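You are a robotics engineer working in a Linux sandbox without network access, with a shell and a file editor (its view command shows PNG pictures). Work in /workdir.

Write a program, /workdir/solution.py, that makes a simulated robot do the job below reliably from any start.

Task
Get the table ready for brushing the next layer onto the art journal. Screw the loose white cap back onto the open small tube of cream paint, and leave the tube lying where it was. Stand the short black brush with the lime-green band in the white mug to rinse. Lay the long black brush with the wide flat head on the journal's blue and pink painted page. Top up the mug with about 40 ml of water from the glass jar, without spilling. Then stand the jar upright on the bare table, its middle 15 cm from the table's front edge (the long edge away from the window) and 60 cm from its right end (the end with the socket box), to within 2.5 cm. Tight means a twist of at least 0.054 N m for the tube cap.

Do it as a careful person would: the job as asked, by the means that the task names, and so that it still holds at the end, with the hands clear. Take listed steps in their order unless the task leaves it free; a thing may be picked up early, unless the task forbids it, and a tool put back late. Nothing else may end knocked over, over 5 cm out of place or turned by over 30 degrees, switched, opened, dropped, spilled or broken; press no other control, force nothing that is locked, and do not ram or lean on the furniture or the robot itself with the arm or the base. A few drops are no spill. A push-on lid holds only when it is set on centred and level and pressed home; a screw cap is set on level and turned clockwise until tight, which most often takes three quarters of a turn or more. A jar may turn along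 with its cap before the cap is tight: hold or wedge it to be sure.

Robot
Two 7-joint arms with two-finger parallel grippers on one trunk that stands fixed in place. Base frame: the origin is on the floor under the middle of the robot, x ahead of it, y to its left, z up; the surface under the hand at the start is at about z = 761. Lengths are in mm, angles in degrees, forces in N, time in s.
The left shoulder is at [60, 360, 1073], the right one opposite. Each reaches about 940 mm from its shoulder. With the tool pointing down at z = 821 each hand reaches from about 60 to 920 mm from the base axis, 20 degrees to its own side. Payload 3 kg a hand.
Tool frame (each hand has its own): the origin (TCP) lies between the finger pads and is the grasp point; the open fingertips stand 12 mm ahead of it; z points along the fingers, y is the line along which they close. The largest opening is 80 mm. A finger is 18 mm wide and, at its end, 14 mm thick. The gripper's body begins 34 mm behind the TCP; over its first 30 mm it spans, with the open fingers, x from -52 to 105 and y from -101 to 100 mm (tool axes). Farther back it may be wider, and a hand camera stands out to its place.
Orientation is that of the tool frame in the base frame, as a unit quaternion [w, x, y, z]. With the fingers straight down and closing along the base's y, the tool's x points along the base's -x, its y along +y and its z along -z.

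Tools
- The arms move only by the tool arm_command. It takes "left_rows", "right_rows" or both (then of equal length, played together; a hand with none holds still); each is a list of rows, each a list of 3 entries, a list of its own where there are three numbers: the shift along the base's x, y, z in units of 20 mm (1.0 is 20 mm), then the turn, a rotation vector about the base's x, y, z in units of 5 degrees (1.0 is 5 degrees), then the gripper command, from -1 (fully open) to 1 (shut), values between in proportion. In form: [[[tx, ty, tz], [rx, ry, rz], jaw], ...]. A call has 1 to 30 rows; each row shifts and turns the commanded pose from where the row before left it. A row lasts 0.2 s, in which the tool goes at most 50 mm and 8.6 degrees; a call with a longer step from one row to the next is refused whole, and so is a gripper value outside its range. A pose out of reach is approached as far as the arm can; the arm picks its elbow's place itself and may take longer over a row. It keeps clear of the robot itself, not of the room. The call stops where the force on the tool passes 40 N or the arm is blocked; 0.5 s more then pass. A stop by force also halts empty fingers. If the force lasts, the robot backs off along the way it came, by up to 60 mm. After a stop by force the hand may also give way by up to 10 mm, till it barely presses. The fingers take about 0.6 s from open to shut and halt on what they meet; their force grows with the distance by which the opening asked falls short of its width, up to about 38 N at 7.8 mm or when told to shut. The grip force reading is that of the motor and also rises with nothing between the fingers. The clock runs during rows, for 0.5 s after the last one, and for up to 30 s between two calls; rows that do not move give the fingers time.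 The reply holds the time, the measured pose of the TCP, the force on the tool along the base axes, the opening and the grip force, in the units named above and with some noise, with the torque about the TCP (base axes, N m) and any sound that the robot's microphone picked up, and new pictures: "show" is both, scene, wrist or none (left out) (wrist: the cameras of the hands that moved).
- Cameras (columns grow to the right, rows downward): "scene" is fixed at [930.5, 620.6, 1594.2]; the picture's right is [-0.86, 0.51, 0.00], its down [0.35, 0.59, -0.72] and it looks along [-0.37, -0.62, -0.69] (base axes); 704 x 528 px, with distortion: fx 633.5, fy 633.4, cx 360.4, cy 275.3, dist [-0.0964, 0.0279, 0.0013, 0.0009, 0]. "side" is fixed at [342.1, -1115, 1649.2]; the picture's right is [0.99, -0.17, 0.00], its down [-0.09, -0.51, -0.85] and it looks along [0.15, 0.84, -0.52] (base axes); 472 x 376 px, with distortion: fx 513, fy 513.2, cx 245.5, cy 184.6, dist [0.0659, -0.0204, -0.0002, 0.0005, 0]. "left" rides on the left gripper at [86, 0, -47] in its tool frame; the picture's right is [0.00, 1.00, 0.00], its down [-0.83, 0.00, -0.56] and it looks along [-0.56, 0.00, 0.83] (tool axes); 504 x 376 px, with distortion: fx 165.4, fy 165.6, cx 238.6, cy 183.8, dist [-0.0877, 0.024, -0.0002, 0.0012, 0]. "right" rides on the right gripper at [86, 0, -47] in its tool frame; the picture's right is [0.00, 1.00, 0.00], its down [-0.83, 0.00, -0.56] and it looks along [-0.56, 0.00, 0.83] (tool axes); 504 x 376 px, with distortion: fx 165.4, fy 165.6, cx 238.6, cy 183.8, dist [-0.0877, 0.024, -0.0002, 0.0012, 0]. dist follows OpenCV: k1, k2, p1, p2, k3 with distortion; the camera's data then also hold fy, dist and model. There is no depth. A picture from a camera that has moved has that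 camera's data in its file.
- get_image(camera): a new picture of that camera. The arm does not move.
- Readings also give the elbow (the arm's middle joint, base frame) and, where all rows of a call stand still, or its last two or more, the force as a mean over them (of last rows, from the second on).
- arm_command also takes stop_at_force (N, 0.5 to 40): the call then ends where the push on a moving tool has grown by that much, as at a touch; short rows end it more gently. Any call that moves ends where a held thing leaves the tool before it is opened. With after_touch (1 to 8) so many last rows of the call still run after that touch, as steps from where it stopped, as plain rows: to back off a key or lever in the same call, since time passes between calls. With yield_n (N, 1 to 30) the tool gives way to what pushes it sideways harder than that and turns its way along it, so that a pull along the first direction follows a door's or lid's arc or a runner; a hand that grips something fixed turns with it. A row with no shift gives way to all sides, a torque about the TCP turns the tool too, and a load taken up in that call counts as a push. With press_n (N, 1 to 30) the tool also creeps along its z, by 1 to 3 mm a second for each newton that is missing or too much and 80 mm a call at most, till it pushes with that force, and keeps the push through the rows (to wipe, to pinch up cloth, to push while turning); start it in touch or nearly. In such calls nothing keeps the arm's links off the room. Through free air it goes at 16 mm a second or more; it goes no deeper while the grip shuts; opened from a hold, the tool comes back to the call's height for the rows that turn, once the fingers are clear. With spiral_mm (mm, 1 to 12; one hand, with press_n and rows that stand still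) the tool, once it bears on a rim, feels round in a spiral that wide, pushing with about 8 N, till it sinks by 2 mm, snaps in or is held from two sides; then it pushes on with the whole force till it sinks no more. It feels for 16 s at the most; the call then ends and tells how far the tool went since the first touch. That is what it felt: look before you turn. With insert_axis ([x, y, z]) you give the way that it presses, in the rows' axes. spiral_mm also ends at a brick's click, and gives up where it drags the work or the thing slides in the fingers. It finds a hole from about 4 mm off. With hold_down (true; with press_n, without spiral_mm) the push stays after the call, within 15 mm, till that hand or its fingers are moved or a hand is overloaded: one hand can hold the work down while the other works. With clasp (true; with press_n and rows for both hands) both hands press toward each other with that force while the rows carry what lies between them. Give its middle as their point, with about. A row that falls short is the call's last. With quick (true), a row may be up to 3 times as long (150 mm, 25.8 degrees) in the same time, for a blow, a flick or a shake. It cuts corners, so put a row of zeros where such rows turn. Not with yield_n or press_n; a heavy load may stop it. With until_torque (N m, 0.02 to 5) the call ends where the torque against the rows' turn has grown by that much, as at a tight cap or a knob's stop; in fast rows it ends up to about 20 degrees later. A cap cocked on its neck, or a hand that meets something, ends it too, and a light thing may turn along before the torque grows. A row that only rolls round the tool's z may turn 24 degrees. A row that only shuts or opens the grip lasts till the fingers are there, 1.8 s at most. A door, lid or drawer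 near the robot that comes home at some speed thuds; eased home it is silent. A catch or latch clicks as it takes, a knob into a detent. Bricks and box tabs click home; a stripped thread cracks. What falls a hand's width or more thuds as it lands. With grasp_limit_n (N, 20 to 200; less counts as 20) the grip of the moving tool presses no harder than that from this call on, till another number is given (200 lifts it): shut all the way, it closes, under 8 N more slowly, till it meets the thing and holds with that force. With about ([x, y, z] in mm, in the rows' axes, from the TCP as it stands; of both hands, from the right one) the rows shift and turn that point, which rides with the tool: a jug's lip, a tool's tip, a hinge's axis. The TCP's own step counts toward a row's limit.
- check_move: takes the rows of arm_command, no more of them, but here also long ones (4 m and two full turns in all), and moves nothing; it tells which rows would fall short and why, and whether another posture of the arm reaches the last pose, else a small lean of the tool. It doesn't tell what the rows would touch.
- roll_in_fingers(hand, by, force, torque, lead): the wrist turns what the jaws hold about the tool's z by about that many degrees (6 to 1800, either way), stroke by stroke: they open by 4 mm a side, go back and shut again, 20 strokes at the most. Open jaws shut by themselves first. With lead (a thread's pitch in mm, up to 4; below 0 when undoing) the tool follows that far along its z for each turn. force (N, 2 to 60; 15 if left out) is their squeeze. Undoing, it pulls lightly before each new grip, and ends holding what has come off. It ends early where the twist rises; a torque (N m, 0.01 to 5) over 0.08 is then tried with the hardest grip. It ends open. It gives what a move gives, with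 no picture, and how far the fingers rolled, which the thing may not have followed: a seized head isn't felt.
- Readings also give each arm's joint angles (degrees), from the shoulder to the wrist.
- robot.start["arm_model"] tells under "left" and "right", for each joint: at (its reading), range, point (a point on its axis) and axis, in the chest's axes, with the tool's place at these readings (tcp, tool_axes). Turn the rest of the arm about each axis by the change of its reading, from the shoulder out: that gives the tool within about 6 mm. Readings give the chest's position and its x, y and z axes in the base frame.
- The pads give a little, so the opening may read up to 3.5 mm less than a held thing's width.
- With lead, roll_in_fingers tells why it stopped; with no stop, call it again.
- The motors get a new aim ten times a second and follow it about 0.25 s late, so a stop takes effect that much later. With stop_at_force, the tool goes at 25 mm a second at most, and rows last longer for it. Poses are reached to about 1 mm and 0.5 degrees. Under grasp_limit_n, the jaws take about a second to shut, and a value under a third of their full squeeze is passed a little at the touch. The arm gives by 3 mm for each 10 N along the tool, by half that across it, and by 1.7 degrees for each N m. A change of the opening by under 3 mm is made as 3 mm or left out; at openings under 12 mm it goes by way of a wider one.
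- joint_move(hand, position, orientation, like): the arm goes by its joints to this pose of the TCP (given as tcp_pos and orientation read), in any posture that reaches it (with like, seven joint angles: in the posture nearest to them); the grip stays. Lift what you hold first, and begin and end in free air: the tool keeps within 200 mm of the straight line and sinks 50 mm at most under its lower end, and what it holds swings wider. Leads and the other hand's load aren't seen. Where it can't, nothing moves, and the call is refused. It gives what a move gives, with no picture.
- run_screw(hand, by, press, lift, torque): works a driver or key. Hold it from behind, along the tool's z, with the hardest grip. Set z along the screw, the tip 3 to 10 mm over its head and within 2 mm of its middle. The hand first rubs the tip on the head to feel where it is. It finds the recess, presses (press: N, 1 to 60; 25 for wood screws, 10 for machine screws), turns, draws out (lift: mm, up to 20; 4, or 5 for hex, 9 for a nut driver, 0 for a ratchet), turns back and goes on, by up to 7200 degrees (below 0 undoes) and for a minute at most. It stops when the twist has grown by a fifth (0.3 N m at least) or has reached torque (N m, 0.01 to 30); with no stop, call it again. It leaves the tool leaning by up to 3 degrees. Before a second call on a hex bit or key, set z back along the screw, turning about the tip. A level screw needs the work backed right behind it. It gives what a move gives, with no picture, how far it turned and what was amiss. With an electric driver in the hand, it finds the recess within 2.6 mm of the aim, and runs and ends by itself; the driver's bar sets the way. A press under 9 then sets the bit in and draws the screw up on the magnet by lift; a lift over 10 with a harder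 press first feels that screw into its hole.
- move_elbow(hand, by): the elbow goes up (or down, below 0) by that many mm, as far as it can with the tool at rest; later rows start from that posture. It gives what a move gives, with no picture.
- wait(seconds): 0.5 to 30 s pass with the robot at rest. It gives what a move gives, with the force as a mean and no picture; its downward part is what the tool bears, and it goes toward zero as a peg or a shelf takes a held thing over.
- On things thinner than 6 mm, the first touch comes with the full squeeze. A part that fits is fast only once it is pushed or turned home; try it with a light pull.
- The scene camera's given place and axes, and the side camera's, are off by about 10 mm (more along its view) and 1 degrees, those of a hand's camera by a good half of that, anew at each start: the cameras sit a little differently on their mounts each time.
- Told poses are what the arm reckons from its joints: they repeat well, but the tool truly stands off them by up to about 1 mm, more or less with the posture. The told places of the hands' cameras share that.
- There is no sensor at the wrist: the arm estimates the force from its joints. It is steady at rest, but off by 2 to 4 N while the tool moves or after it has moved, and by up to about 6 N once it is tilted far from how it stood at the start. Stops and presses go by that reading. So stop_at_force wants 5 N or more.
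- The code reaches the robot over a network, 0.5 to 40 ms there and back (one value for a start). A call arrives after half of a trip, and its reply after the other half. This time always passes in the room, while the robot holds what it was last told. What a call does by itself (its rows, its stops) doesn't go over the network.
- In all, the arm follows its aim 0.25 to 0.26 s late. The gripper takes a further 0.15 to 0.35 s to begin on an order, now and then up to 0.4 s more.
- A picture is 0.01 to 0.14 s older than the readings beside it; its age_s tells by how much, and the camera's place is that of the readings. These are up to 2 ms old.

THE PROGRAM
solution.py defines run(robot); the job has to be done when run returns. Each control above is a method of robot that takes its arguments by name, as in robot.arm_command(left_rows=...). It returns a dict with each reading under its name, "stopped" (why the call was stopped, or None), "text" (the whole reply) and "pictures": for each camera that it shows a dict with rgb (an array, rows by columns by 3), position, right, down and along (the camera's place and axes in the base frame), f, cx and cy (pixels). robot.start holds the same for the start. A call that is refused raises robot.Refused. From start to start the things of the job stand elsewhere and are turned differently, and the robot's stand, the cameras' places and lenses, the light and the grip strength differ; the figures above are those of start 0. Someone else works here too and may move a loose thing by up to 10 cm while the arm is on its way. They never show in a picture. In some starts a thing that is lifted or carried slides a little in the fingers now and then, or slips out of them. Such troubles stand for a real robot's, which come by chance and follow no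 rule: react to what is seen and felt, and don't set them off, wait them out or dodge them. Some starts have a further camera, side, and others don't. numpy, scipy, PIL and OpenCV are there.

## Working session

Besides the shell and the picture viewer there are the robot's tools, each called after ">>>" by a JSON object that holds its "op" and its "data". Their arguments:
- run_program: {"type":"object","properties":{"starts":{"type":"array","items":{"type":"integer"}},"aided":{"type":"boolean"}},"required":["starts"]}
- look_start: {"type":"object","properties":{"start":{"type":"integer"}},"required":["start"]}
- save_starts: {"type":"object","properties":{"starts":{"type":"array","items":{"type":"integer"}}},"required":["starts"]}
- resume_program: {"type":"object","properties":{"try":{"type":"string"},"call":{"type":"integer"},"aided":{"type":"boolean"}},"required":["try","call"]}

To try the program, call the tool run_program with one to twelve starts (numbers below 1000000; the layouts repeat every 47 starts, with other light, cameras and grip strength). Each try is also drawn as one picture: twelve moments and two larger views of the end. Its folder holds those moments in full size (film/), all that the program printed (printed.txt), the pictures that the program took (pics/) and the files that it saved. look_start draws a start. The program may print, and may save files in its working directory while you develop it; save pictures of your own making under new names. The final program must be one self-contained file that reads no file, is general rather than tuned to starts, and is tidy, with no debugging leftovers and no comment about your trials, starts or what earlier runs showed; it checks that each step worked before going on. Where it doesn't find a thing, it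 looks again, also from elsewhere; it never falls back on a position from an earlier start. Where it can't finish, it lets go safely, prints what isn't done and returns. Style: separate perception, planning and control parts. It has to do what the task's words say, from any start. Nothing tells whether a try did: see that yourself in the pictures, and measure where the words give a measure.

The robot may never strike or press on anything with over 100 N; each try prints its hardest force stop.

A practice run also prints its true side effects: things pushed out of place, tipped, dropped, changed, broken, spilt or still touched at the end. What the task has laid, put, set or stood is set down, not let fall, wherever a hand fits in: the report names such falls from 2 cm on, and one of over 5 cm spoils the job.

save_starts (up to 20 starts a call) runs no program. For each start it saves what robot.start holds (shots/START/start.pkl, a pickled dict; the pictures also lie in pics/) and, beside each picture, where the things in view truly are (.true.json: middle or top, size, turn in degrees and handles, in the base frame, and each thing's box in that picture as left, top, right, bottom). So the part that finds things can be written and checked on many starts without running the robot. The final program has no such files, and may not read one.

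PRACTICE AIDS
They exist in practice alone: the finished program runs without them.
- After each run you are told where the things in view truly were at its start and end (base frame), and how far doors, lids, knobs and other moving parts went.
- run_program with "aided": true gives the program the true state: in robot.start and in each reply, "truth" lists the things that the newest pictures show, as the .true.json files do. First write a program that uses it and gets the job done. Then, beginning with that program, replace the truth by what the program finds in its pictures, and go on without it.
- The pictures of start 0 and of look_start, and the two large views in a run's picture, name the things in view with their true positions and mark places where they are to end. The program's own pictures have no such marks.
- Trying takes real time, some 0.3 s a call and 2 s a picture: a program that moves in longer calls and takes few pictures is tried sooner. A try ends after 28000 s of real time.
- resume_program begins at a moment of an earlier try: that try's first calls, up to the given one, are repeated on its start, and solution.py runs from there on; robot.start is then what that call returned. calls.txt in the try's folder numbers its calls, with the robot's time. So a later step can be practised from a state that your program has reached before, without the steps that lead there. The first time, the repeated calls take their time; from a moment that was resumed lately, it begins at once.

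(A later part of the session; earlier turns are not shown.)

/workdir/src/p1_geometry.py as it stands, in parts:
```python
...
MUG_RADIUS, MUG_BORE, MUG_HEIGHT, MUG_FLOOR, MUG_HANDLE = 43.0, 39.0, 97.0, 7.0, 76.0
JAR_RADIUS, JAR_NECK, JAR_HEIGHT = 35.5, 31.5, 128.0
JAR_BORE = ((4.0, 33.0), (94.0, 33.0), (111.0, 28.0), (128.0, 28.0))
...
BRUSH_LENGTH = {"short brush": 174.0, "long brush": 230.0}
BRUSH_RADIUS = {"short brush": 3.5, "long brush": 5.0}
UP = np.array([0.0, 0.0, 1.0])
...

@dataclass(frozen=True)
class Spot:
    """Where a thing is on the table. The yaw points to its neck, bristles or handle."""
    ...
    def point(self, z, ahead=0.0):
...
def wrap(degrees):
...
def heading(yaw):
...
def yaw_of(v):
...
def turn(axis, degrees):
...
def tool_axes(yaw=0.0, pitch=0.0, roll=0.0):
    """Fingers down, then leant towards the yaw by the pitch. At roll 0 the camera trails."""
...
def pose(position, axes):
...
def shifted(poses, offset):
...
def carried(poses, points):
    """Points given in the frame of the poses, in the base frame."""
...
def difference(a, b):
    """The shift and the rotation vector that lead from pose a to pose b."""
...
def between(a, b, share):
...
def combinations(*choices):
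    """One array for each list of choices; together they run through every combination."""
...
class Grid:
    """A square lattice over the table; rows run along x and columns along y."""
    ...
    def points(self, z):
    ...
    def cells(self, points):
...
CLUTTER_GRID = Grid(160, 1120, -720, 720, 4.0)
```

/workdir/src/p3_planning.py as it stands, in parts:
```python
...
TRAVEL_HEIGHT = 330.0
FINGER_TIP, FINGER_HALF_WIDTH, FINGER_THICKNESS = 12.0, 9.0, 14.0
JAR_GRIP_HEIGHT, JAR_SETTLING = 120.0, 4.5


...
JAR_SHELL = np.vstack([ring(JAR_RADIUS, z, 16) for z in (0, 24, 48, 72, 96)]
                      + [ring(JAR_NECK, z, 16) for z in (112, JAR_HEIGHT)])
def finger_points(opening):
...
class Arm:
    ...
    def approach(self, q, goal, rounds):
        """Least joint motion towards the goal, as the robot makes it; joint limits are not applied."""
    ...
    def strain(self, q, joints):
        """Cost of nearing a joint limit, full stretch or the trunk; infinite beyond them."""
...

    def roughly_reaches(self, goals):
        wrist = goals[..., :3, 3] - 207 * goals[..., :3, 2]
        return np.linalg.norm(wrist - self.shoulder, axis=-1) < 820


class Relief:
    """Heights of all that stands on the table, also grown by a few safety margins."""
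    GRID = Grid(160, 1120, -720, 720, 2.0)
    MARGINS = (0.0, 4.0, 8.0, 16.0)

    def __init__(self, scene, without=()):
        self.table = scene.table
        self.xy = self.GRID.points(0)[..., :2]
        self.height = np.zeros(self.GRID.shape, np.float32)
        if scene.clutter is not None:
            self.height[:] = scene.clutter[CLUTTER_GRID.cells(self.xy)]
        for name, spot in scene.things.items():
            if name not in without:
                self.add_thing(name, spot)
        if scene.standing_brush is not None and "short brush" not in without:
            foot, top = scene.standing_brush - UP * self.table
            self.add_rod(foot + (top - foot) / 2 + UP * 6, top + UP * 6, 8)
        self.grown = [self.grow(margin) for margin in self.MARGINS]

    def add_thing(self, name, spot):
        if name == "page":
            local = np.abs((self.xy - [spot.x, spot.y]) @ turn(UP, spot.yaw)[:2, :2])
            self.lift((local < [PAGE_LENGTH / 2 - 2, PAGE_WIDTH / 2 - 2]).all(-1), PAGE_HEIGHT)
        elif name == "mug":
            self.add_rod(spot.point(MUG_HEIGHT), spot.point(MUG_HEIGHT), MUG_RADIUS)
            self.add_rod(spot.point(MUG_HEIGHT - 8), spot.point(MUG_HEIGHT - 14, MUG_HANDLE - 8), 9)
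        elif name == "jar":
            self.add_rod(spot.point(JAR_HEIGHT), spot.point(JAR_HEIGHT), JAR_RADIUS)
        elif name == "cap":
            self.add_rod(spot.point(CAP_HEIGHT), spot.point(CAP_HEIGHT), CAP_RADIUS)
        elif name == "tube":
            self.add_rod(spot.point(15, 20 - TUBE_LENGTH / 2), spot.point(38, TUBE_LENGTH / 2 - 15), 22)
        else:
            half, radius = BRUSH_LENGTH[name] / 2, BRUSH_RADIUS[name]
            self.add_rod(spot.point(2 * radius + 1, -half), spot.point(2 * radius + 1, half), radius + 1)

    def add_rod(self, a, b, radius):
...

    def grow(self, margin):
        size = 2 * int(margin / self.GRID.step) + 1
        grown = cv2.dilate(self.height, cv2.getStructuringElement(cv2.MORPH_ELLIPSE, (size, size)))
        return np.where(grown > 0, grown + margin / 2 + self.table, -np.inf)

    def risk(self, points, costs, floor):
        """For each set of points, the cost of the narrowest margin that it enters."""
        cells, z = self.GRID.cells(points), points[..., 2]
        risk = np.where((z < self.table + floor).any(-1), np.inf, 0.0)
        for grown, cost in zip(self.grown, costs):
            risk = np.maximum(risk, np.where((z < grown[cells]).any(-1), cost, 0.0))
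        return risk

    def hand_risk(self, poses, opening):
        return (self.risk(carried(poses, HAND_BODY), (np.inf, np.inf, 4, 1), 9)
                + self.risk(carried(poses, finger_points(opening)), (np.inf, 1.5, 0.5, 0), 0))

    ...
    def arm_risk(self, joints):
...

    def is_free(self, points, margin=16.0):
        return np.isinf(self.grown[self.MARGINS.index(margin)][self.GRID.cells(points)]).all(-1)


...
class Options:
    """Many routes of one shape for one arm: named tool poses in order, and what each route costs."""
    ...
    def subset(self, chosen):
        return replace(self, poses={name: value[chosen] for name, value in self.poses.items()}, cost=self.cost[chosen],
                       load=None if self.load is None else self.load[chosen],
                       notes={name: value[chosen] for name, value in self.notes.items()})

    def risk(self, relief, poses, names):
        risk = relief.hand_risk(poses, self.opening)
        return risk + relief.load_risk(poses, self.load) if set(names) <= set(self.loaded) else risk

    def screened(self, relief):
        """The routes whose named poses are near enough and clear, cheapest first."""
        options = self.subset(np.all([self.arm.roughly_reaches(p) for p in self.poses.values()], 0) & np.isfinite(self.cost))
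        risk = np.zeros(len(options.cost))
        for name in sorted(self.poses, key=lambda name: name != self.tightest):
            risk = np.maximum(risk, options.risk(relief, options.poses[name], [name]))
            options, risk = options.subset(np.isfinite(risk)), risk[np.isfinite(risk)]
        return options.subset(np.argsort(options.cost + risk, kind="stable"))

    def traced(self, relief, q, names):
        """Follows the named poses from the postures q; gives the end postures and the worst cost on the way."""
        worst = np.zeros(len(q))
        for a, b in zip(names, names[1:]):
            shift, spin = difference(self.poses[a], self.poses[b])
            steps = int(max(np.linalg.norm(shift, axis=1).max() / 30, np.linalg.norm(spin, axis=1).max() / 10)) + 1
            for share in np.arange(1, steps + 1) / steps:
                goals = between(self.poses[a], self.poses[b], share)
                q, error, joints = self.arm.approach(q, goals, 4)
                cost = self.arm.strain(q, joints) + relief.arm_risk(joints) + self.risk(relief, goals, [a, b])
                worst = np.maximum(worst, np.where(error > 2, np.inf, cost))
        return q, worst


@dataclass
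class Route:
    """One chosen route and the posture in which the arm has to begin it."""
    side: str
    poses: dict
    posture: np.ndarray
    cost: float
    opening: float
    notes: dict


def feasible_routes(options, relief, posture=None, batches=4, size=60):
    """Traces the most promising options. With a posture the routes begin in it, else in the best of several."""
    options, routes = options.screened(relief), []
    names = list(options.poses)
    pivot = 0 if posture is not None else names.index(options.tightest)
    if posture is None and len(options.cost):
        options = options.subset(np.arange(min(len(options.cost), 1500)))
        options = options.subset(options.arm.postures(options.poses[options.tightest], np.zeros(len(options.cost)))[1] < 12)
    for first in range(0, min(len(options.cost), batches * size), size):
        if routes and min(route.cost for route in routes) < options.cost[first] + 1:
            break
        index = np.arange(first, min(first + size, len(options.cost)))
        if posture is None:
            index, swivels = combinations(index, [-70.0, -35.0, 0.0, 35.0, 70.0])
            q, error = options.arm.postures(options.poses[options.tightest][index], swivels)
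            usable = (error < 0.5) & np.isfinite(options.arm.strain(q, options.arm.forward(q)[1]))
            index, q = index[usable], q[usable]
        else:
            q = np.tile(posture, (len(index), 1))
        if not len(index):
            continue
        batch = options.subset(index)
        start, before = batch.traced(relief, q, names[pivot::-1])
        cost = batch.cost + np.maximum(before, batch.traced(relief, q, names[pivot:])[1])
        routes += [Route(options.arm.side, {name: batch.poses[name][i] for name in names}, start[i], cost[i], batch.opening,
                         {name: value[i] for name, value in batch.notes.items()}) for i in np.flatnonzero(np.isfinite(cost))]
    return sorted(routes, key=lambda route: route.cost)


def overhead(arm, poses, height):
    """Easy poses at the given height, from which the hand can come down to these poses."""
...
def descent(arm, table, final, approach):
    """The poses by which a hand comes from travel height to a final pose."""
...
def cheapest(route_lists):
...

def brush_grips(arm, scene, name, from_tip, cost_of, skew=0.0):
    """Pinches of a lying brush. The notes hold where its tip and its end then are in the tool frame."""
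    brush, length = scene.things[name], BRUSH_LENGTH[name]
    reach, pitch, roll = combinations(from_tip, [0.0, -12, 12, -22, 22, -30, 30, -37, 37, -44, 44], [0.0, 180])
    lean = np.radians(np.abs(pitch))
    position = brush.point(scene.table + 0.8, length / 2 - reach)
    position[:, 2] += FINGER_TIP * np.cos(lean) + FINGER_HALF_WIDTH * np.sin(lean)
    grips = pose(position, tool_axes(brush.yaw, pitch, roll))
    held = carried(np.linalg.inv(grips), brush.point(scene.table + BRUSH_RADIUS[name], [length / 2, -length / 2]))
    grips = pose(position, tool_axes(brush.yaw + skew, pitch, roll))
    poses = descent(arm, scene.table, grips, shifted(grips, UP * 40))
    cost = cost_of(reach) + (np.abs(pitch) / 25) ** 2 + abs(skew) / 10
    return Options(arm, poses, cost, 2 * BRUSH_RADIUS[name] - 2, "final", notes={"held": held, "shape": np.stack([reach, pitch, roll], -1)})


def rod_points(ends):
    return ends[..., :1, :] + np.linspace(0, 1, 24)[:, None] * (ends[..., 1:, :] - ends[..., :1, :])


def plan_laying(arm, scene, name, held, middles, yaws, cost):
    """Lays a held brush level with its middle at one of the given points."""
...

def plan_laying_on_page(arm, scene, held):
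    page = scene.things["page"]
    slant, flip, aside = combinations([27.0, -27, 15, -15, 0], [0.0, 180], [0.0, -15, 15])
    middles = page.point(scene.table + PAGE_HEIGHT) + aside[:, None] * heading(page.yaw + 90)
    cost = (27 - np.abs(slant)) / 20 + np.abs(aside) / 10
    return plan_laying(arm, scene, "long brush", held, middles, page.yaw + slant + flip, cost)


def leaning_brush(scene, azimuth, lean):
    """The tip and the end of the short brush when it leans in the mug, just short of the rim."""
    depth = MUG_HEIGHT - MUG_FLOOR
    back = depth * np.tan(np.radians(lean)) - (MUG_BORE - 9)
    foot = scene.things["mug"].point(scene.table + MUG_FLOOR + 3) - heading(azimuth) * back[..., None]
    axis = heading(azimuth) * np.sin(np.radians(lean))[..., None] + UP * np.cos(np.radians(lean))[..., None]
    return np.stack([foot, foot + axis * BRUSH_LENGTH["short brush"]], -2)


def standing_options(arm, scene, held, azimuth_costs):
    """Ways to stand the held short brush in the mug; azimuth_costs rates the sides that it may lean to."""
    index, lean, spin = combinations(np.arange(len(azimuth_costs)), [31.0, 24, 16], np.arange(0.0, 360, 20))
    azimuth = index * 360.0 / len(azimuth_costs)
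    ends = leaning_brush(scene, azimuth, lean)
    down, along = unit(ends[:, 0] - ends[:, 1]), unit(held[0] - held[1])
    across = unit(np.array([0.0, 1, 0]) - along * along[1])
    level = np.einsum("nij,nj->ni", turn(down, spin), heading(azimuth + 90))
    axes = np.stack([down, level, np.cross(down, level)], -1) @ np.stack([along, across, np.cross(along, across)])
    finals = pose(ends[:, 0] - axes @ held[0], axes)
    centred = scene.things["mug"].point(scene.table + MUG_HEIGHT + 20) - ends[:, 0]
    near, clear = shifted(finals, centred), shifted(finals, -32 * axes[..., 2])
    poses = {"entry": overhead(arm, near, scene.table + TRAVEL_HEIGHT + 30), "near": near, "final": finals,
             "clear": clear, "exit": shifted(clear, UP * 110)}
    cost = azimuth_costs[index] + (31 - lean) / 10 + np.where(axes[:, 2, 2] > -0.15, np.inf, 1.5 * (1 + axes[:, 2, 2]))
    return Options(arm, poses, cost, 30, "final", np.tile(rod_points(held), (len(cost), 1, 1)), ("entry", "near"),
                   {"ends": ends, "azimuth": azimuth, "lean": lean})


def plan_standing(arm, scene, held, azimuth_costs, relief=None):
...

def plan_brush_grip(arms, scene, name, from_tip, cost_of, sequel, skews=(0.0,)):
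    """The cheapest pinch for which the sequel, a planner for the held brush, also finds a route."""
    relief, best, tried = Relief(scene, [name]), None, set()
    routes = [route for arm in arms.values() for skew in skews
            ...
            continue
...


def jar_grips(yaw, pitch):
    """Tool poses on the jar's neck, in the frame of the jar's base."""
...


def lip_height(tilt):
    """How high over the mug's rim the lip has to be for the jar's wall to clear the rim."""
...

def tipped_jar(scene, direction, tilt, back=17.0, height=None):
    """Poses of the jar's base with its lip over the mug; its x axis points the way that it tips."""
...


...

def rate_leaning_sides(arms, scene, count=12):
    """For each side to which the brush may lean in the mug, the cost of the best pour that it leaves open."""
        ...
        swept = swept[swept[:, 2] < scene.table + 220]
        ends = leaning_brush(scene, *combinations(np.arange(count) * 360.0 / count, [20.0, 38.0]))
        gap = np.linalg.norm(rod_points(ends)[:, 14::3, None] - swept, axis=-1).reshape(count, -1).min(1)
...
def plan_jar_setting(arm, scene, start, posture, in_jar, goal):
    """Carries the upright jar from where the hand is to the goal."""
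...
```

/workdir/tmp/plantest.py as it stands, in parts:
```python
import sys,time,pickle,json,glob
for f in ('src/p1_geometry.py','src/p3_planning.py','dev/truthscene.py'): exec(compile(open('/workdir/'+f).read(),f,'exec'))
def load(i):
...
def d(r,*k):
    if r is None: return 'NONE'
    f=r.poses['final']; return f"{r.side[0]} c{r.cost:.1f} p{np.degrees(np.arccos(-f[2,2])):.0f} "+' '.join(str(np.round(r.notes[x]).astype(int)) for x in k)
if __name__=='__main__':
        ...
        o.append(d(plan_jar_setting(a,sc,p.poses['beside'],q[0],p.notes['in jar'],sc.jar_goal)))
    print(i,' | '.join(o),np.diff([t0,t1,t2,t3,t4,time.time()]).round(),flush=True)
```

```bash
cd /workdir && cat > tmp/ed.py <<'E'
import sys
def sub(f,a,b,count=1):
    s=open(f).read()
    assert s.count(a)>=1,('missing',a[:70])
    assert count!=1 or s.count(a)==1,('ambiguous',a[:70])
    open(f,'w').write(s.replace(a,b))
def block(f,start,end,new):
    s=open(f).read(); assert s.count(start)==1,('start',start,s.count(start)); i=s.index(start); j=s.index(end,i+1) if end else len(s)
    open(f,'w').write(s[:i]+new+s[j:])
G,V,P,C=['/workdir/src/'+n for n in('p1_geometry.py','p2_perception.py','p3_planning.py','p4_control.py')]
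E
python - <<'E'
import sys; sys.path.insert(0,'/workdir/tmp')
from ed import *
block(P,'    def roughly_reaches','class Relief','''    def reaches(self, goals):
        """Whether upper arm and forearm are long enough for these tool poses."""
        elbow, wrist = self.points[3], self.points[5]
        x, y, z = carried(np.linalg.inv(self.tool), wrist[None])[0]
        shoulder = np.einsum("...i,...ij->...j", self.shoulder - goals[..., :3, 3], goals[..., :3, :3])
        needed = np.hypot(np.hypot(shoulder[..., 0], shoulder[..., 1]) - np.hypot(x, y), shoulder[..., 2] - z)
        return needed < np.linalg.norm(elbow - self.shoulder) + np.linalg.norm(wrist - elbow) - 1.5


''')
sub(P,'self.arm.roughly_reaches(p)','self.arm.reaches(p)')
block(P,'class Relief','    def add_thing','''class Relief:
    """Heights of all that stands on the table, grown sideways and upwards by ever wider margins."""
    GRID = Grid(160, 1120, -720, 720, 2.0)
    MARGINS = ((4.0, 2.0), (8.0, 5.0), (16.0, 10.0))
    CLUTTER_DOUBT = 8.0

    def __init__(self, scene, without=()):
        self.table = scene.table
        self.xy = self.GRID.points(0)[..., :2]
        self.height = np.zeros(self.GRID.shape, np.float32)
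        for name, spot in scene.things.items():
            if name not in without:
                self.add_thing(name, spot)
        if scene.standing_brush is not None and "short brush" not in without:
            foot, top = scene.standing_brush - UP * self.table
            self.add_rod((foot + top) / 2 + UP * 6, top + UP * 6, 8)
        clutter = 0 * self.height if scene.clutter is None else scene.clutter[CLUTTER_GRID.cells(self.xy)]
        certain = np.maximum(self.height, clutter - self.CLUTTER_DOUBT)
        self.height = np.maximum(self.height, clutter)
        self.grown = [self.grow(certain, 0, 0)] + [self.grow(self.height, *margin) for margin in self.MARGINS]

''')
block(P,'    def grow(','    def risk(self, points','''    def grow(self, height, sideways, upwards):
        size = 2 * int(sideways / self.GRID.step) + 1
        grown = cv2.dilate(height, cv2.getStructuringElement(cv2.MORPH_ELLIPSE, (size, size)))
        return np.where(grown > 0, grown + upwards + self.table, -np.inf)

''')
sub(P,'(np.inf, np.inf, 4, 1), 9)','(np.inf, 8, 3, 0.8), 9)')
sub(P,'''    def is_free(self, points, margin=16.0):
        return np.isinf(self.grown[self.MARGINS.index(margin)][self.GRID.cells(points)]).all(-1)''','''    def is_free(self, points):
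        return np.isinf(self.grown[-1][self.GRID.cells(points)]).all(-1)''')
block(P,'def brush_grips','def rod_points','''def brush_grips(arm, scene, name, from_tip, cost_of, skew=0.0):
    """Pinches of a lying brush. The notes hold where its tip and its end then are in the tool frame."""
    brush, length, radius = scene.things[name], BRUSH_LENGTH[name], BRUSH_RADIUS[name]
    reach, pitch, roll, cant = combinations(from_tip, [0.0, -12, 12, -22, 22, -30, 30, -37, 37, -44, 44], [0.0, 180],
                                            np.array([0.0, -1.3, 1.3]) * radius)
    opening = BRUSH_OPENING + abs(skew)
    axes = turn(brush.along, cant) @ tool_axes(brush.yaw, pitch, roll)
    position = brush.point(scene.table + radius, length / 2 - reach)
    lowest = (finger_points(opening) @ np.swapaxes(axes, 1, 2))[..., 2].min(1)
    upward = np.einsum("nij,j->ni", turn(brush.along, cant), UP)
    position += upward * ((0.8 - radius - lowest) / upward[:, 2])[:, None]
    held = carried(np.linalg.inv(pose(position, axes)), brush.point(scene.table + radius, [length / 2, -length / 2]))
    grips = pose(position, turn(UP, skew) @ axes)
    poses = descent(arm, scene.table, grips, shifted(grips, UP * 40))
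    cost = cost_of(reach) + (pitch / 25) ** 2 + np.abs(cant) / 4 + abs(skew) / 10
    notes = {"held": held, "shape": np.stack([reach, pitch, roll, cant], -1)}
    return Options(arm, poses, cost, 2 * radius - 2, "final", notes=notes)


''')
sub(P,'JAR_GRIP_HEIGHT, JAR_SETTLING = 120.0, 4.5','JAR_GRIP_HEIGHT, JAR_SETTLING = 120.0, 4.5\nBRUSH_OPENING = 22.0')
block(P,'def tipped_jar','def rate_leaning_sides','''def tipped_jar(scene, direction, tilt, aside=0.0, back=17.0, height=None):
    """Poses of the jar's base with its lip over the mug; its x axis points the way that it tips."""
    height = lip_height(tilt) if height is None else height
    lip = scene.things["mug"].point(scene.table + MUG_HEIGHT + height) - back * heading(direction)
    lip = lip + np.asarray(aside)[..., None] * heading(direction + 90)
    axes = turn(UP, direction) @ turn([0, 1, 0], tilt)
    return pose(lip - axes @ [JAR_BORE[-1][1], 0, JAR_HEIGHT], axes)


def pouring_options(arm, scene, tilts):
    """Ways to take the jar by its neck and tip it over the mug, between the fingertips and one finger."""
    jar, mug = (scene.things[name].point(scene.table) for name in ("jar", "mug"))
    swerve, pitch, way, slant, twist, stretch = combinations(
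        [0.0, -25, 25, -50, 50, -75, 75], [55.0, 45, 35, 65], [-1.0, 1], [0.0, -15, 15, -30, 30, -45, 45, -65, 65, -85],
        [0.0, 45], [0.0, 1])
    direction, aside = yaw_of(mug - arm.shoulder) + way * (90 + slant), way * 12 * stretch
    in_jar = shifted(jar_grips(-way * (45 + 5 * stretch), pitch), UP * JAR_SETTLING)
    grips = shifted(jar_grips(yaw_of(jar - arm.shoulder) + swerve, pitch), jar)
    forward = heading(yaw_of(grips[:, :3, 2]))
    poses = {"entry": overhead(arm, grips, scene.table + TRAVEL_HEIGHT), "above": shifted(grips, UP * 70 - 35 * forward),
             "near": shifted(grips, UP * 42 - 25 * forward), "final": grips, "lifted": shifted(grips, UP * 115),
             "beside": tipped_jar(scene, direction - way * twist, 0.0, aside, 60, 140) @ in_jar,
             "leaning": tipped_jar(scene, direction - way * twist / 2, 25.0, aside, 30, 75) @ in_jar}
    for name, tilt in zip(("brim", "flowing", "peak"), tilts):
        poses[name] = tipped_jar(scene, direction, tilt, aside) @ in_jar
    cost = np.abs(swerve) / 60 + np.abs(slant) / 90 + np.abs(pitch - 52) / 15 + twist / 200 + 2.5 * stretch
    return Options(arm, poses, cost, 80, "peak", carried(np.linalg.inv(in_jar), JAR_SHELL),
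                   ("lifted", "beside", "leaning", "brim", "flowing", "peak"),
                   {"direction": direction, "aside": aside, "in jar": in_jar})


def plan_pouring(arms, scene, tilts):
    relief = Relief(scene, ["jar"])
    return cheapest(feasible_routes(pouring_options(arm, scene, tilts), relief, batches=8) for arm in arms.values())


''')
sub(P,'jar_grips(-way * (45 + 5 * stretch), pitch)','jar_grips(-way * (45 + 5 * stretch), pitch)')
E
sed -i 's/np.arccos(-f\[2,2\])/np.arccos(np.clip(-f[2,2],-1,1))/; s/d(p,.direction.)/d(p,"direction","aside")/' tmp/plantest.py
export OMP_NUM_THREADS=1 OPENBLAS_NUM_THREADS=1; (python tmp/plantest.py $(seq 0 16) > tmp/o1.txt 2>&1 &  python tmp/plantest.py $(seq 17 33) > tmp/o2.txt 2>&1; wait); cat tmp/o1.txt tmp/o2.txt | sed 's/r c0.0 p0  | l c0.0 p8  | l c0.0 p90  |//'
```

```text
0  lime l c1.0 p0 [152   0   0   0] | l c1.0 p61 30 31 az0.2 | wide r c0.0 p0 [110   0   0   0] | pour l c0.2 p55 72 0 | l c2.0 p55  [0. 2. 1. 1. 1.]
1  lime r c1.9 p12 [152  12   0   0] | r c1.6 p60 60 24 az0.2 | wide r c0.0 p0 [110   0   0   0] | pour r c0.4 p55 106 0 | r c1.2 p55  [1. 2. 2. 1. 1.]
2  lime r c0.8 p0 [152   0   0   0] | r c0.8 p61 300 31 az0.0 | wide r c0.0 p0 [110   0   0   0] | pour l c0.4 p55 50 0 | l c1.2 p55  [ 0. 10.  2.  1.  2.]
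3  lime r c5.5 p22 [152  22 180   0] | r c4.7 p58 90 24 az3.0 | wide l c0.0 p0 [110   0   0   0] | pour r c4.2 p65 114 12 | r c0.3 p65  [0. 1. 1. 1. 1.]
4  lime r c1.5 p0 [152   0   0   0] | r c1.5 p75 300 31 az0.1 | wide r c0.2 p12 [110 -12   0   0] | pour l c1.4 p55 -112 0 | l c0.3 p55  [0. 3. 1. 1. 1.]
5  lime l c9.5 p12 [152  12   0   0] | l c9.2 p67 60 24 az7.3 | wide r c0.0 p0 [110   0   0   0] | pour l c4.1 p65 70 12 | l c2.0 p65  [0. 0. 1. 1. 0.]
6  lime r c0.7 p0 [152   0   0   0] | r c0.7 p59 30 31 az0.0 | wide r c0.7 p12 [ 85 -12   0   0] | pour r c0.7 p55 108 0 | r c0.1 p55  [0. 5. 1. 0. 1.]
7  lime l c1.5 p12 [152  12   0   0] | l c1.2 p65 60 31 az0.0 | wide r c0.7 p12 [ 85 -12 180   0] | pour r c3.9 p65 112 12 | r c0.2 p65  [0. 1. 1. 0. 1.]
8  lime r c1.1 p0 [152   0   0   0] | r c1.1 p67 60 31 az0.0 | wide r c0.0 p0 [110   0   0   0] | pour r c0.3 p55 106 0 | r c0.3 p55  [0. 5. 1. 1. 1.]
9  lime r c0.8 p0 [152   0   0   0] | r c0.8 p61 60 31 az0.0 | wide r c0.0 p0 [110   0   0   0] | pour r c0.2 p55 112 0 | r c0.2 p55  [0. 4. 1. 1. 1.]
10  lime l c0.9 p0 [152   0   0   0] | l c0.9 p67 60 31 az0.0 | wide r c0.0 p0 [110   0   0   0] | pour r c0.2 p55 112 0 | r c0.2 p55  [0. 5. 1. 1. 1.]
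11  lime NONE | wide r c0.0 p0 [110   0   0   0] | pour r c4.5 p65 -68 -12 | r c3.9 p65  [0. 0. 0. 1. 1.]
12  lime r c3.1 p12 [152  12   0   0] | r c2.9 p63 330 16 az0.5 | wide r c0.0 p0 [110   0   0   0] | pour r c1.1 p55 -73 0 | r c1.7 p55  [0. 2. 1. 1. 1.]
13  lime l c1.1 p0 [152   0   0   0] | l c1.1 p67 60 31 az0.2 | wide l c0.0 p0 [110   0   0   0] | pour r c0.2 p55 112 0 | r c0.2 p55  [0. 5. 1. 1. 1.]
14  lime l c1.1 p0 [152   0   0   0] | l c1.1 p67 60 31 az0.1 | wide r c0.0 p0 [110   0   0   0] | pour l c1.6 p55 54 0 | l c0.4 p55  [0. 1. 1. 1. 1.]
15  lime l c0.8 p0 [152   0   0   0] | l c0.8 p61 60 31 az0.0 | wide r c0.0 p0 [110   0   0   0] | pour r c0.2 p55 116 0 | r c0.3 p55  [0. 7. 1. 1. 1.]
16  lime NONE | wide r c3.9 p14 [110  12 180   6] | pour r c0.4 p55 107 0 | r c0.2 p55  [0. 4. 0. 1. 1.]
17  lime r c0.8 p0 [152   0   0   0] | r c0.8 p61 60 31 az0.0 | wide r c2.3 p12 [ 60 -12 180   0] | pour r c0.2 p55 113 0 | r c0.3 p55  [0. 7. 1. 0. 1.]
18  lime r c0.7 p0 [152   0   0   0] | r c0.7 p59 30 31 az0.0 | wide r c2.3 p12 [ 60 -12   0   0] | pour r c0.2 p55 108 0 | r c0.2 p55  [1. 7. 1. 0. 1.]
19  lime r c0.8 p12 [152  12 180   0] | r c0.6 p49 60 31 az0.0 | wide l c0.0 p0 [110   0   0   0] | pour r c0.2 p55 116 0 | r c0.3 p55  [0. 5. 1. 2. 1.]
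20  lime NONE | wide r c0.0 p0 [110   0   0   0] | pour l c4.2 p65 70 12 | l c2.1 p65  [0. 0. 0. 1. 1.]
21  lime l c0.8 p0 [152   0   0   0] | l c0.8 p61 60 31 az0.0 | wide r c1.6 p7 [110   0   0  -6] | pour l c0.3 p55 65 0 | l c3.5 p55  [ 0. 10.  1.  1.  1.]
22  lime l c0.9 p0 [152   0   0   0] | l c0.9 p67 60 31 az0.0 | wide r c0.2 p12 [110  12   0   0] | pour r c0.4 p55 100 0 | r c0.3 p55  [0. 5. 1. 1. 1.]
23  lime r c1.0 p0 [152   0   0   0] | r c1.0 p67 60 31 az0.0 | wide l c0.0 p0 [110   0   0   0] | pour r c0.4 p55 108 0 | r c0.2 p55  [0. 5. 1. 1. 1.]
24  lime r c2.9 p12 [152  12   0   0] | r c2.6 p75 90 31 az1.4 | wide r c3.5 p30 [ 60 -30   0   0] | pour r c1.3 p65 95 0 | r c0.2 p65  [0. 1. 1. 0. 1.]
25  lime l c0.9 p0 [152   0   0   0] | l c0.9 p67 60 31 az0.0 | wide r c4.0 p14 [160  12 180  -6] | pour r c0.7 p55 115 0 | r c0.5 p55  [0. 2. 1. 0. 1.]
26  lime r c1.4 p0 [152   0   0   0] | r c1.4 p75 60 31 az0.2 | wide r c2.4 p14 [ 85 -12   0   6] | pour r c0.5 p55 105 0 | r c0.2 p55  [0. 5. 1. 0. 1.]
27  lime l c0.8 p0 [152   0   0   0] | l c0.8 p61 60 31 az0.0 | wide l c0.0 p0 [110   0   0   0] | pour r c0.2 p55 116 0 | r c0.3 p55  [0. 3. 1. 1. 1.]
28  lime r c0.7 p0 [152   0   0   0] | r c0.7 p59 30 31 az0.0 | wide r c0.5 p0 [135   0   0   0] | pour r c0.2 p55 108 0 | r c0.2 p55  [0. 7. 1. 1. 1.]
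29  lime l c0.8 p0 [152   0   0   0] | l c0.8 p59 0 31 az0.0 | wide r c0.5 p0 [135   0   0   0] | pour r c0.3 p55 -67 0 | NONE [0. 9. 1. 1. 2.]
30 r c0.0 p0  | l c0.1 p8  | l c0.0 p90  | lime NONE | wide l c1.5 p12 [135  12   0   0] | pour r c0.8 p55 136 0 | r c0.1 p55  [ 0. 10.  0.  1.  2.]
31  lime r c18.1 p12 [152  12   0   0] | r c17.8 p65 120 31 az17.0 | wide r c1.3 p22 [135  22 180   0] | pour r c4.8 p65 102 12 | r c0.5 p65  [0. 0. 1. 1. 0.]
32  lime l c0.8 p0 [152   0   0   0] | l c0.8 p61 60 31 az0.0 | wide r c0.0 p0 [110   0   0   0] | pour r c0.2 p55 116 0 | r c0.3 p55  [0. 7. 1. 1. 1.]
33  lime l c1.4 p0 [152   0   0   0] | l c1.4 p67 60 31 az0.5 | wide r c0.0 p0 [110   0   0   0] | pour r c0.2 p55 111 0 | r c0.2 p55  [0. 7. 1. 1. 1.]
```

```bash
cd /workdir && python - <<'E'
import sys; sys.path.insert(0,'/workdir/tmp')
from ed import *
block(P,'    def traced','@dataclass\nclass Route','''    def traced(self, relief, q, names):
        """Follows the named poses from the postures q; gives the postures at each and the worst cost on the way."""
        postures, worst = {names[0]: q}, np.zeros(len(q))
        for a, b in zip(names, names[1:]):
            shift, spin = difference(self.poses[a], self.poses[b])
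            steps = int(max(np.linalg.norm(shift, axis=1).max() / 30, np.linalg.norm(spin, axis=1).max() / 10)) + 1
            for share in np.arange(1, steps + 1) / steps:
                goals = between(self.poses[a], self.poses[b], share)
                q, error, joints = self.arm.approach(q, goals, 4)
                cost = self.arm.strain(q, joints) + relief.arm_risk(joints) + self.risk(relief, goals, [a, b])
                worst = np.maximum(worst, np.where(error > 2, np.inf, cost))
            postures[b] = q
        return postures, worst


''')
sub(P,'''    """One chosen route and the posture in which the arm has to begin it."""
    side: str
    poses: dict
    posture: np.ndarray
''','''    """One chosen route, with the arm's posture at each named pose."""
    side: str
    poses: dict
    postures: dict
''')
block(P,'        start, before = batch.traced','    return sorted(routes','''        earlier, cost_before = batch.traced(relief, q, names[pivot::-1])
        later, cost_after = batch.traced(relief, q, names[pivot:])
        cost = batch.cost + np.maximum(cost_before, cost_after)
        routes += [Route(options.arm.side, entries(batch.poses, i), entries(earlier | later, i), cost[i], entries(batch.notes, i))
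                   for i in np.flatnonzero(np.isfinite(cost))]
''')
sub(P,'''    cost: float
    opening: float
    notes: dict
''','''    cost: float
    notes: dict


def entries(table, index):
    return {name: column[index] for name, column in table.items()}
''')
block(P,'        return replace(self, poses={name','    def risk(self, relief','''        return replace(self, poses=entries(self.poses, chosen), cost=self.cost[chosen], notes=entries(self.notes, chosen),
                       load=None if self.load is None else self.load[chosen])

''')
block(P,'def leaning_brush','def standing_options','''def leaning_brush(scene, azimuth, lean):
    """The tip and the end of the short brush in the mug, with its tip near the wall that it leans away from."""
    foot = scene.things["mug"].point(scene.table + MUG_FLOOR + 3) - heading(azimuth) * (MUG_BORE - 13)
    axis = heading(azimuth) * np.sin(np.radians(lean))[..., None] + UP * np.cos(np.radians(lean))[..., None]
    return np.stack([foot, foot + axis * BRUSH_LENGTH["short brush"]], -2)


''')
sub(P,'[31.0, 24, 16], np.arange(0.0, 360, 20)','[31.0, 24, 17, 11], np.arange(0.0, 360, 15)')
sub(P,'[20.0, 38.0]','[30.0, 38.0]')
sub(P,'np.where(axes[:, 2, 2] > -0.15, np.inf,','np.where(axes[:, 2, 2] > -0.1, np.inf,')
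block(P,'def plan_brush_grip','def jar_grips','''def with_sequel(routes, kind_of, sequel):
    """The route that is cheapest together with the one that the sequel, a planner, finds to follow it."""
    best, tried = None, set()
    for route in sorted(routes, key=lambda route: route.cost):
        if kind_of(route) in tried:
            continue
        if len(tried) > (12 if best else 40) or best and route.cost + 1 > best.cost:
            break
        tried.add(kind_of(route))
        following = sequel(route)
        if following and (best is None or route.cost + following.cost < best.cost):
            best = replace(route, cost=route.cost + following.cost)
    return best


def plan_brush_grip(arms, scene, name, from_tip, cost_of, sequel, skews=(0.0,)):
    """The cheapest pinch of a brush, given a planner for what is then done with it."""
    relief = Relief(scene, [name])
    routes = [route for arm in arms.values() for skew in skews
              for route in feasible_routes(brush_grips(arm, scene, name, from_tip, cost_of, skew), relief, size=250)]
    return with_sequel(routes, lambda route: (route.side, *route.notes["shape"]),
                       lambda route: sequel(arms[route.side], route.notes["held"]))


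''')
block(P,'def plan_pouring','def rate_leaning_sides','''def plan_pouring(arms, scene, tilts):
    relief = Relief(scene, ["jar"])
    routes = [route for arm in arms.values()
              for route in feasible_routes(pouring_options(arm, scene, tilts), relief, batches=6, size=120)]
    return with_sequel(routes, lambda route: (route.side, *np.degrees(route.postures["beside"]) // 20),
                       lambda route: plan_jar_setting(arms[route.side], scene, route.poses["beside"], route.postures["beside"],
                                                      route.notes["in jar"], scene.jar_goal))


''')
sub(P,'def plan_laying_on_page','''def plan_laying_aside(arm, scene, held):
    """Lays the short brush on the bare table near the robot, where it can be taken again by its handle."""
    yaw, x, y = combinations([0.0, 30, -30, 60, -60, 90, -90], [40.0, 0], [0.0, 60, -60, -120])
    middles = scene.jar_goal.point(scene.table) + np.stack([x, y, 0 * x], -1)
    footprints = middles[:, None] + np.linspace(-110, 110, 12)[:, None] * heading(yaw)[:, None]
    cost = np.where(Relief(scene, ["short brush"]).is_free(footprints), np.abs(yaw) / 90 + np.abs(y) / 100, np.inf)
    return plan_laying(arm, scene, "short brush", held, middles, yaw, cost)


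def plan_laying_on_page''')
s=open('tmp/plantest.py').read()
s=s.replace("""    if g:
        s=plan""","""    if not g:
        g=plan_brush_grip(arms,sc,'short brush',[90.,70,50,30,110,130,150],lambda s:(abs(s-90)/40)**2,lambda a,h:plan_laying_aside(a,sc,h),(0,30,-30,45,-45,60,-60)); o.append('aside '+d(g,'shape')+(f" skew {wrap(yaw_of(g.poses['final'][:3,1])-sc.things['short brush'].yaw-90):.0f}" if g else ''))
        sc.things['short brush']=Spot(sc.jar_goal.x+40,sc.jar_goal.y,0); rel=Relief(sc,['short brush'])
        g=plan_brush_grip(arms,sc,'short brush',[152.,140,162],lambda s:abs(s-152)/15,lambda a,h:plan_standing(a,sc,h,az,rel)); o.append('lime '+d(g,'shape'))
    if g:
        s=plan""")
i=s.index("    if p:\n"); j=s.index("    print(i,")
s=s[:i]+s[j:]
open('tmp/plantest.py','w').write(s)
E
export OMP_NUM_THREADS=1 OPENBLAS_NUM_THREADS=1; (python tmp/plantest.py 3 5 7 11 12 16 > tmp/o1.txt 2>&1 &  python tmp/plantest.py 20 21 24 29 30 31 > tmp/o2.txt 2>&1; wait); cat tmp/o1.txt tmp/o2.txt | sed 's/r c0.0 p0  | l c0.0 p8  | l c0.0 p90  |//'
```

```text
3  lime r c2.5 p12 [152  12 180   0] | r c2.3 p66 330 17 az0.0 | wide l c0.0 p0 [110   0   0   0] | pour r c4.8 p65 -66 -12 [1. 1. 2. 1. 1.]
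5  lime l c3.3 p12 [152  12 180   0] | l c3.1 p73 30 11 az0.0 | wide r c0.0 p0 [110   0   0   0] | pour l c6.0 p65 70 12 [0. 0. 2. 1. 1.]
7  lime l c1.5 p12 [152  12   0   0] | l c1.3 p65 60 31 az0.1 | wide r c0.7 p12 [ 85 -12 180   0] | pour r c4.1 p65 112 12 [0. 1. 2. 0. 1.]
11  lime NONE | aside r c6.0 p12 [ 90 -12   0   0] skew 30 | lime l c10.3 p22 [152  22 180   0] | l c9.2 p60 30 11 az6.3 | wide r c0.0 p0 [110   0   0   0] | pour r c5.4 p65 -68 -12 [0. 0. 3. 1. 2.]
12  lime r c2.2 p12 [152  12 180   0] | r c2.0 p58 90 31 az1.3 | wide r c0.0 p0 [110   0   0   0] | pour r c1.7 p55 107 0 [0. 2. 2. 1. 1.]
16  lime NONE | aside l c7.9 p37 [ 90 -37   0   5] skew -45 | lime l c0.7 p0 [152   0   0   0] | l c0.7 p59 60 31 az0.0 | wide r c2.4 p14 [135  12   0   6] | pour r c0.7 p55 107 0 [0. 4. 2. 1. 1.]
20  lime NONE | aside r c4.4 p13 [90 12  0 -5] skew -30 | lime l c3.3 p12 [152  12   0   0] | l c3.1 p69 30 11 az0.0 | wide r c0.0 p0 [110   0   0   0] | pour l c6.4 p65 70 12 [0. 0. 4. 1. 1.]
21  lime l c0.7 p0 [152   0   0   0] | l c0.7 p59 30 31 az0.0 | wide r c1.6 p7 [110   0   0  -6] | pour l c1.4 p55 65 0 [ 0. 11.  1.  1.  3.]
24  lime r c2.1 p12 [152  12 180   0] | r c1.8 p58 90 31 az1.1 | wide r c3.5 p30 [ 60 -30   0   0] | pour r c1.5 p65 95 0 [0. 1. 2. 0. 1.]
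29  lime l c0.8 p0 [152   0   0   0] | l c0.8 p60 300 31 az0.0 | wide r c0.5 p0 [135   0   0   0] | pour r c1.9 p55 -67 0 [0. 9. 1. 1. 2.]
30 r c0.0 p0  | l c0.1 p8  | l c0.0 p90  | lime NONE | aside l c10.7 p37 [ 50 -37   0  -5] skew 60 | lime l c0.7 p0 [152   0   0   0] | l c0.7 p59 60 31 az0.0 | wide l c1.5 p12 [135  12   0   0] | pour r c0.9 p55 136 0 [ 0. 10.  2.  1.  2.]
31  lime r c3.6 p12 [152  12 180   0] | r c3.4 p69 60 11 az0.0 | wide r c1.3 p22 [135  22 180   0] | pour r c6.3 p65 102 12 [0. 0. 1. 1. 1.]
```

```bash
cd /workdir && df -h . | tail -1; ls runs/007_start21/pics | head -30; cat runs/007_start21/pics/$(ls runs/007_start21/pics | grep json | tail -1) | head -c 700; echo; sed -n 1,8p runs/007_start21/calls.txt; python - <<'E'
import pickle,cv2,glob,numpy as np
d=pickle.load(open('runs/007_start21/leva0.pkl','rb')); p=d['pictures']['right']; print({k:v for k,v in p.items() if k!='rgb'}, d['text'][:300], d['taken'])
for f in sorted(glob.glob('runs/007_start21/pics/*right.png')):
    print(f,np.abs(cv2.imread(f)[:,:,::-1].astype(int)-p['rgb']).mean())
E
```

```text
/dev/vda        252G  1.7G   80G   3% /
000_left.json
000_left.png
000_right.json
000_right.png
000_scene.json
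000_scene.png
000_side.json
000_side.png
006_right.json
006_right.png
009_right.json
009_right.png
012_right.json
012_right.png
018_right.json
018_right.png
027_right.json
027_right.png
030_right.json
030_right.png
031_left.json
031_left.png
037_right.json
037_right.png
044_right.json
044_right.png
047_right.json
047_right.png
051_right.json
051_right.png
{"position": [677.2, -192.7, 862.6], "right": [-0.3435, 0.9392, -0.0004], "down": [0.0073, 0.0031, 1.0], "along": [0.9392, 0.3435, -0.0079], "f": 165.4, "cx": 238.6, "cy": 183.8, "fy": 165.6, "dist": [-0.0877, 0.024, -0.0002, 0.0012, 0], "model": "radial", "age_s": 0.039}
1 1.6 s arm_command
2 3.9 s arm_command
3 4.8 s arm_command
4 5.9 s wait
5 5.9 s get_image
6 6.7 s arm_command
7 7.7 s wait
8 7.7 s get_image
{'position': array([ 681. , -190.5,  907.5]), 'right': array([-3.420e-01,  9.397e-01,  8.000e-04]), 'down': array([0.0109, 0.0032, 0.9999]), 'along': array([ 0.9396,  0.342 , -0.0113]), 'f': 165.4, 'cx': 238.6, 'cy': 183.8, 'fy': 165.6, 'dist': array([-0.0877,  0.024 , -0.0002,  0.0012,  0.    ]), 'model': 'radial', 'age_s': 0.05} taken 
runs/007_start21/pics/000_right.png 46.72663549757964
runs/007_start21/pics/006_right.png 0.0
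runs/007_start21/pics/009_right.png 26.78530444388157
runs/007_start21/pics/012_right.png 31.504877645502646
runs/007_start21/pics/018_right.png 38.7867643954745
runs/007_start21/pics/027_right.png 50.357725078802204
runs/007_start21/pics/030_right.png 51.2376062422605
runs/007_start21/pics/037_right.png 43.14257746538332
runs/007_start21/pics/044_right.png 19.769962639311043
runs/007_start21/pics/047_right.png 25.339505586513564
runs/007_start21/pics/051_right.png 30.079046704379152
```

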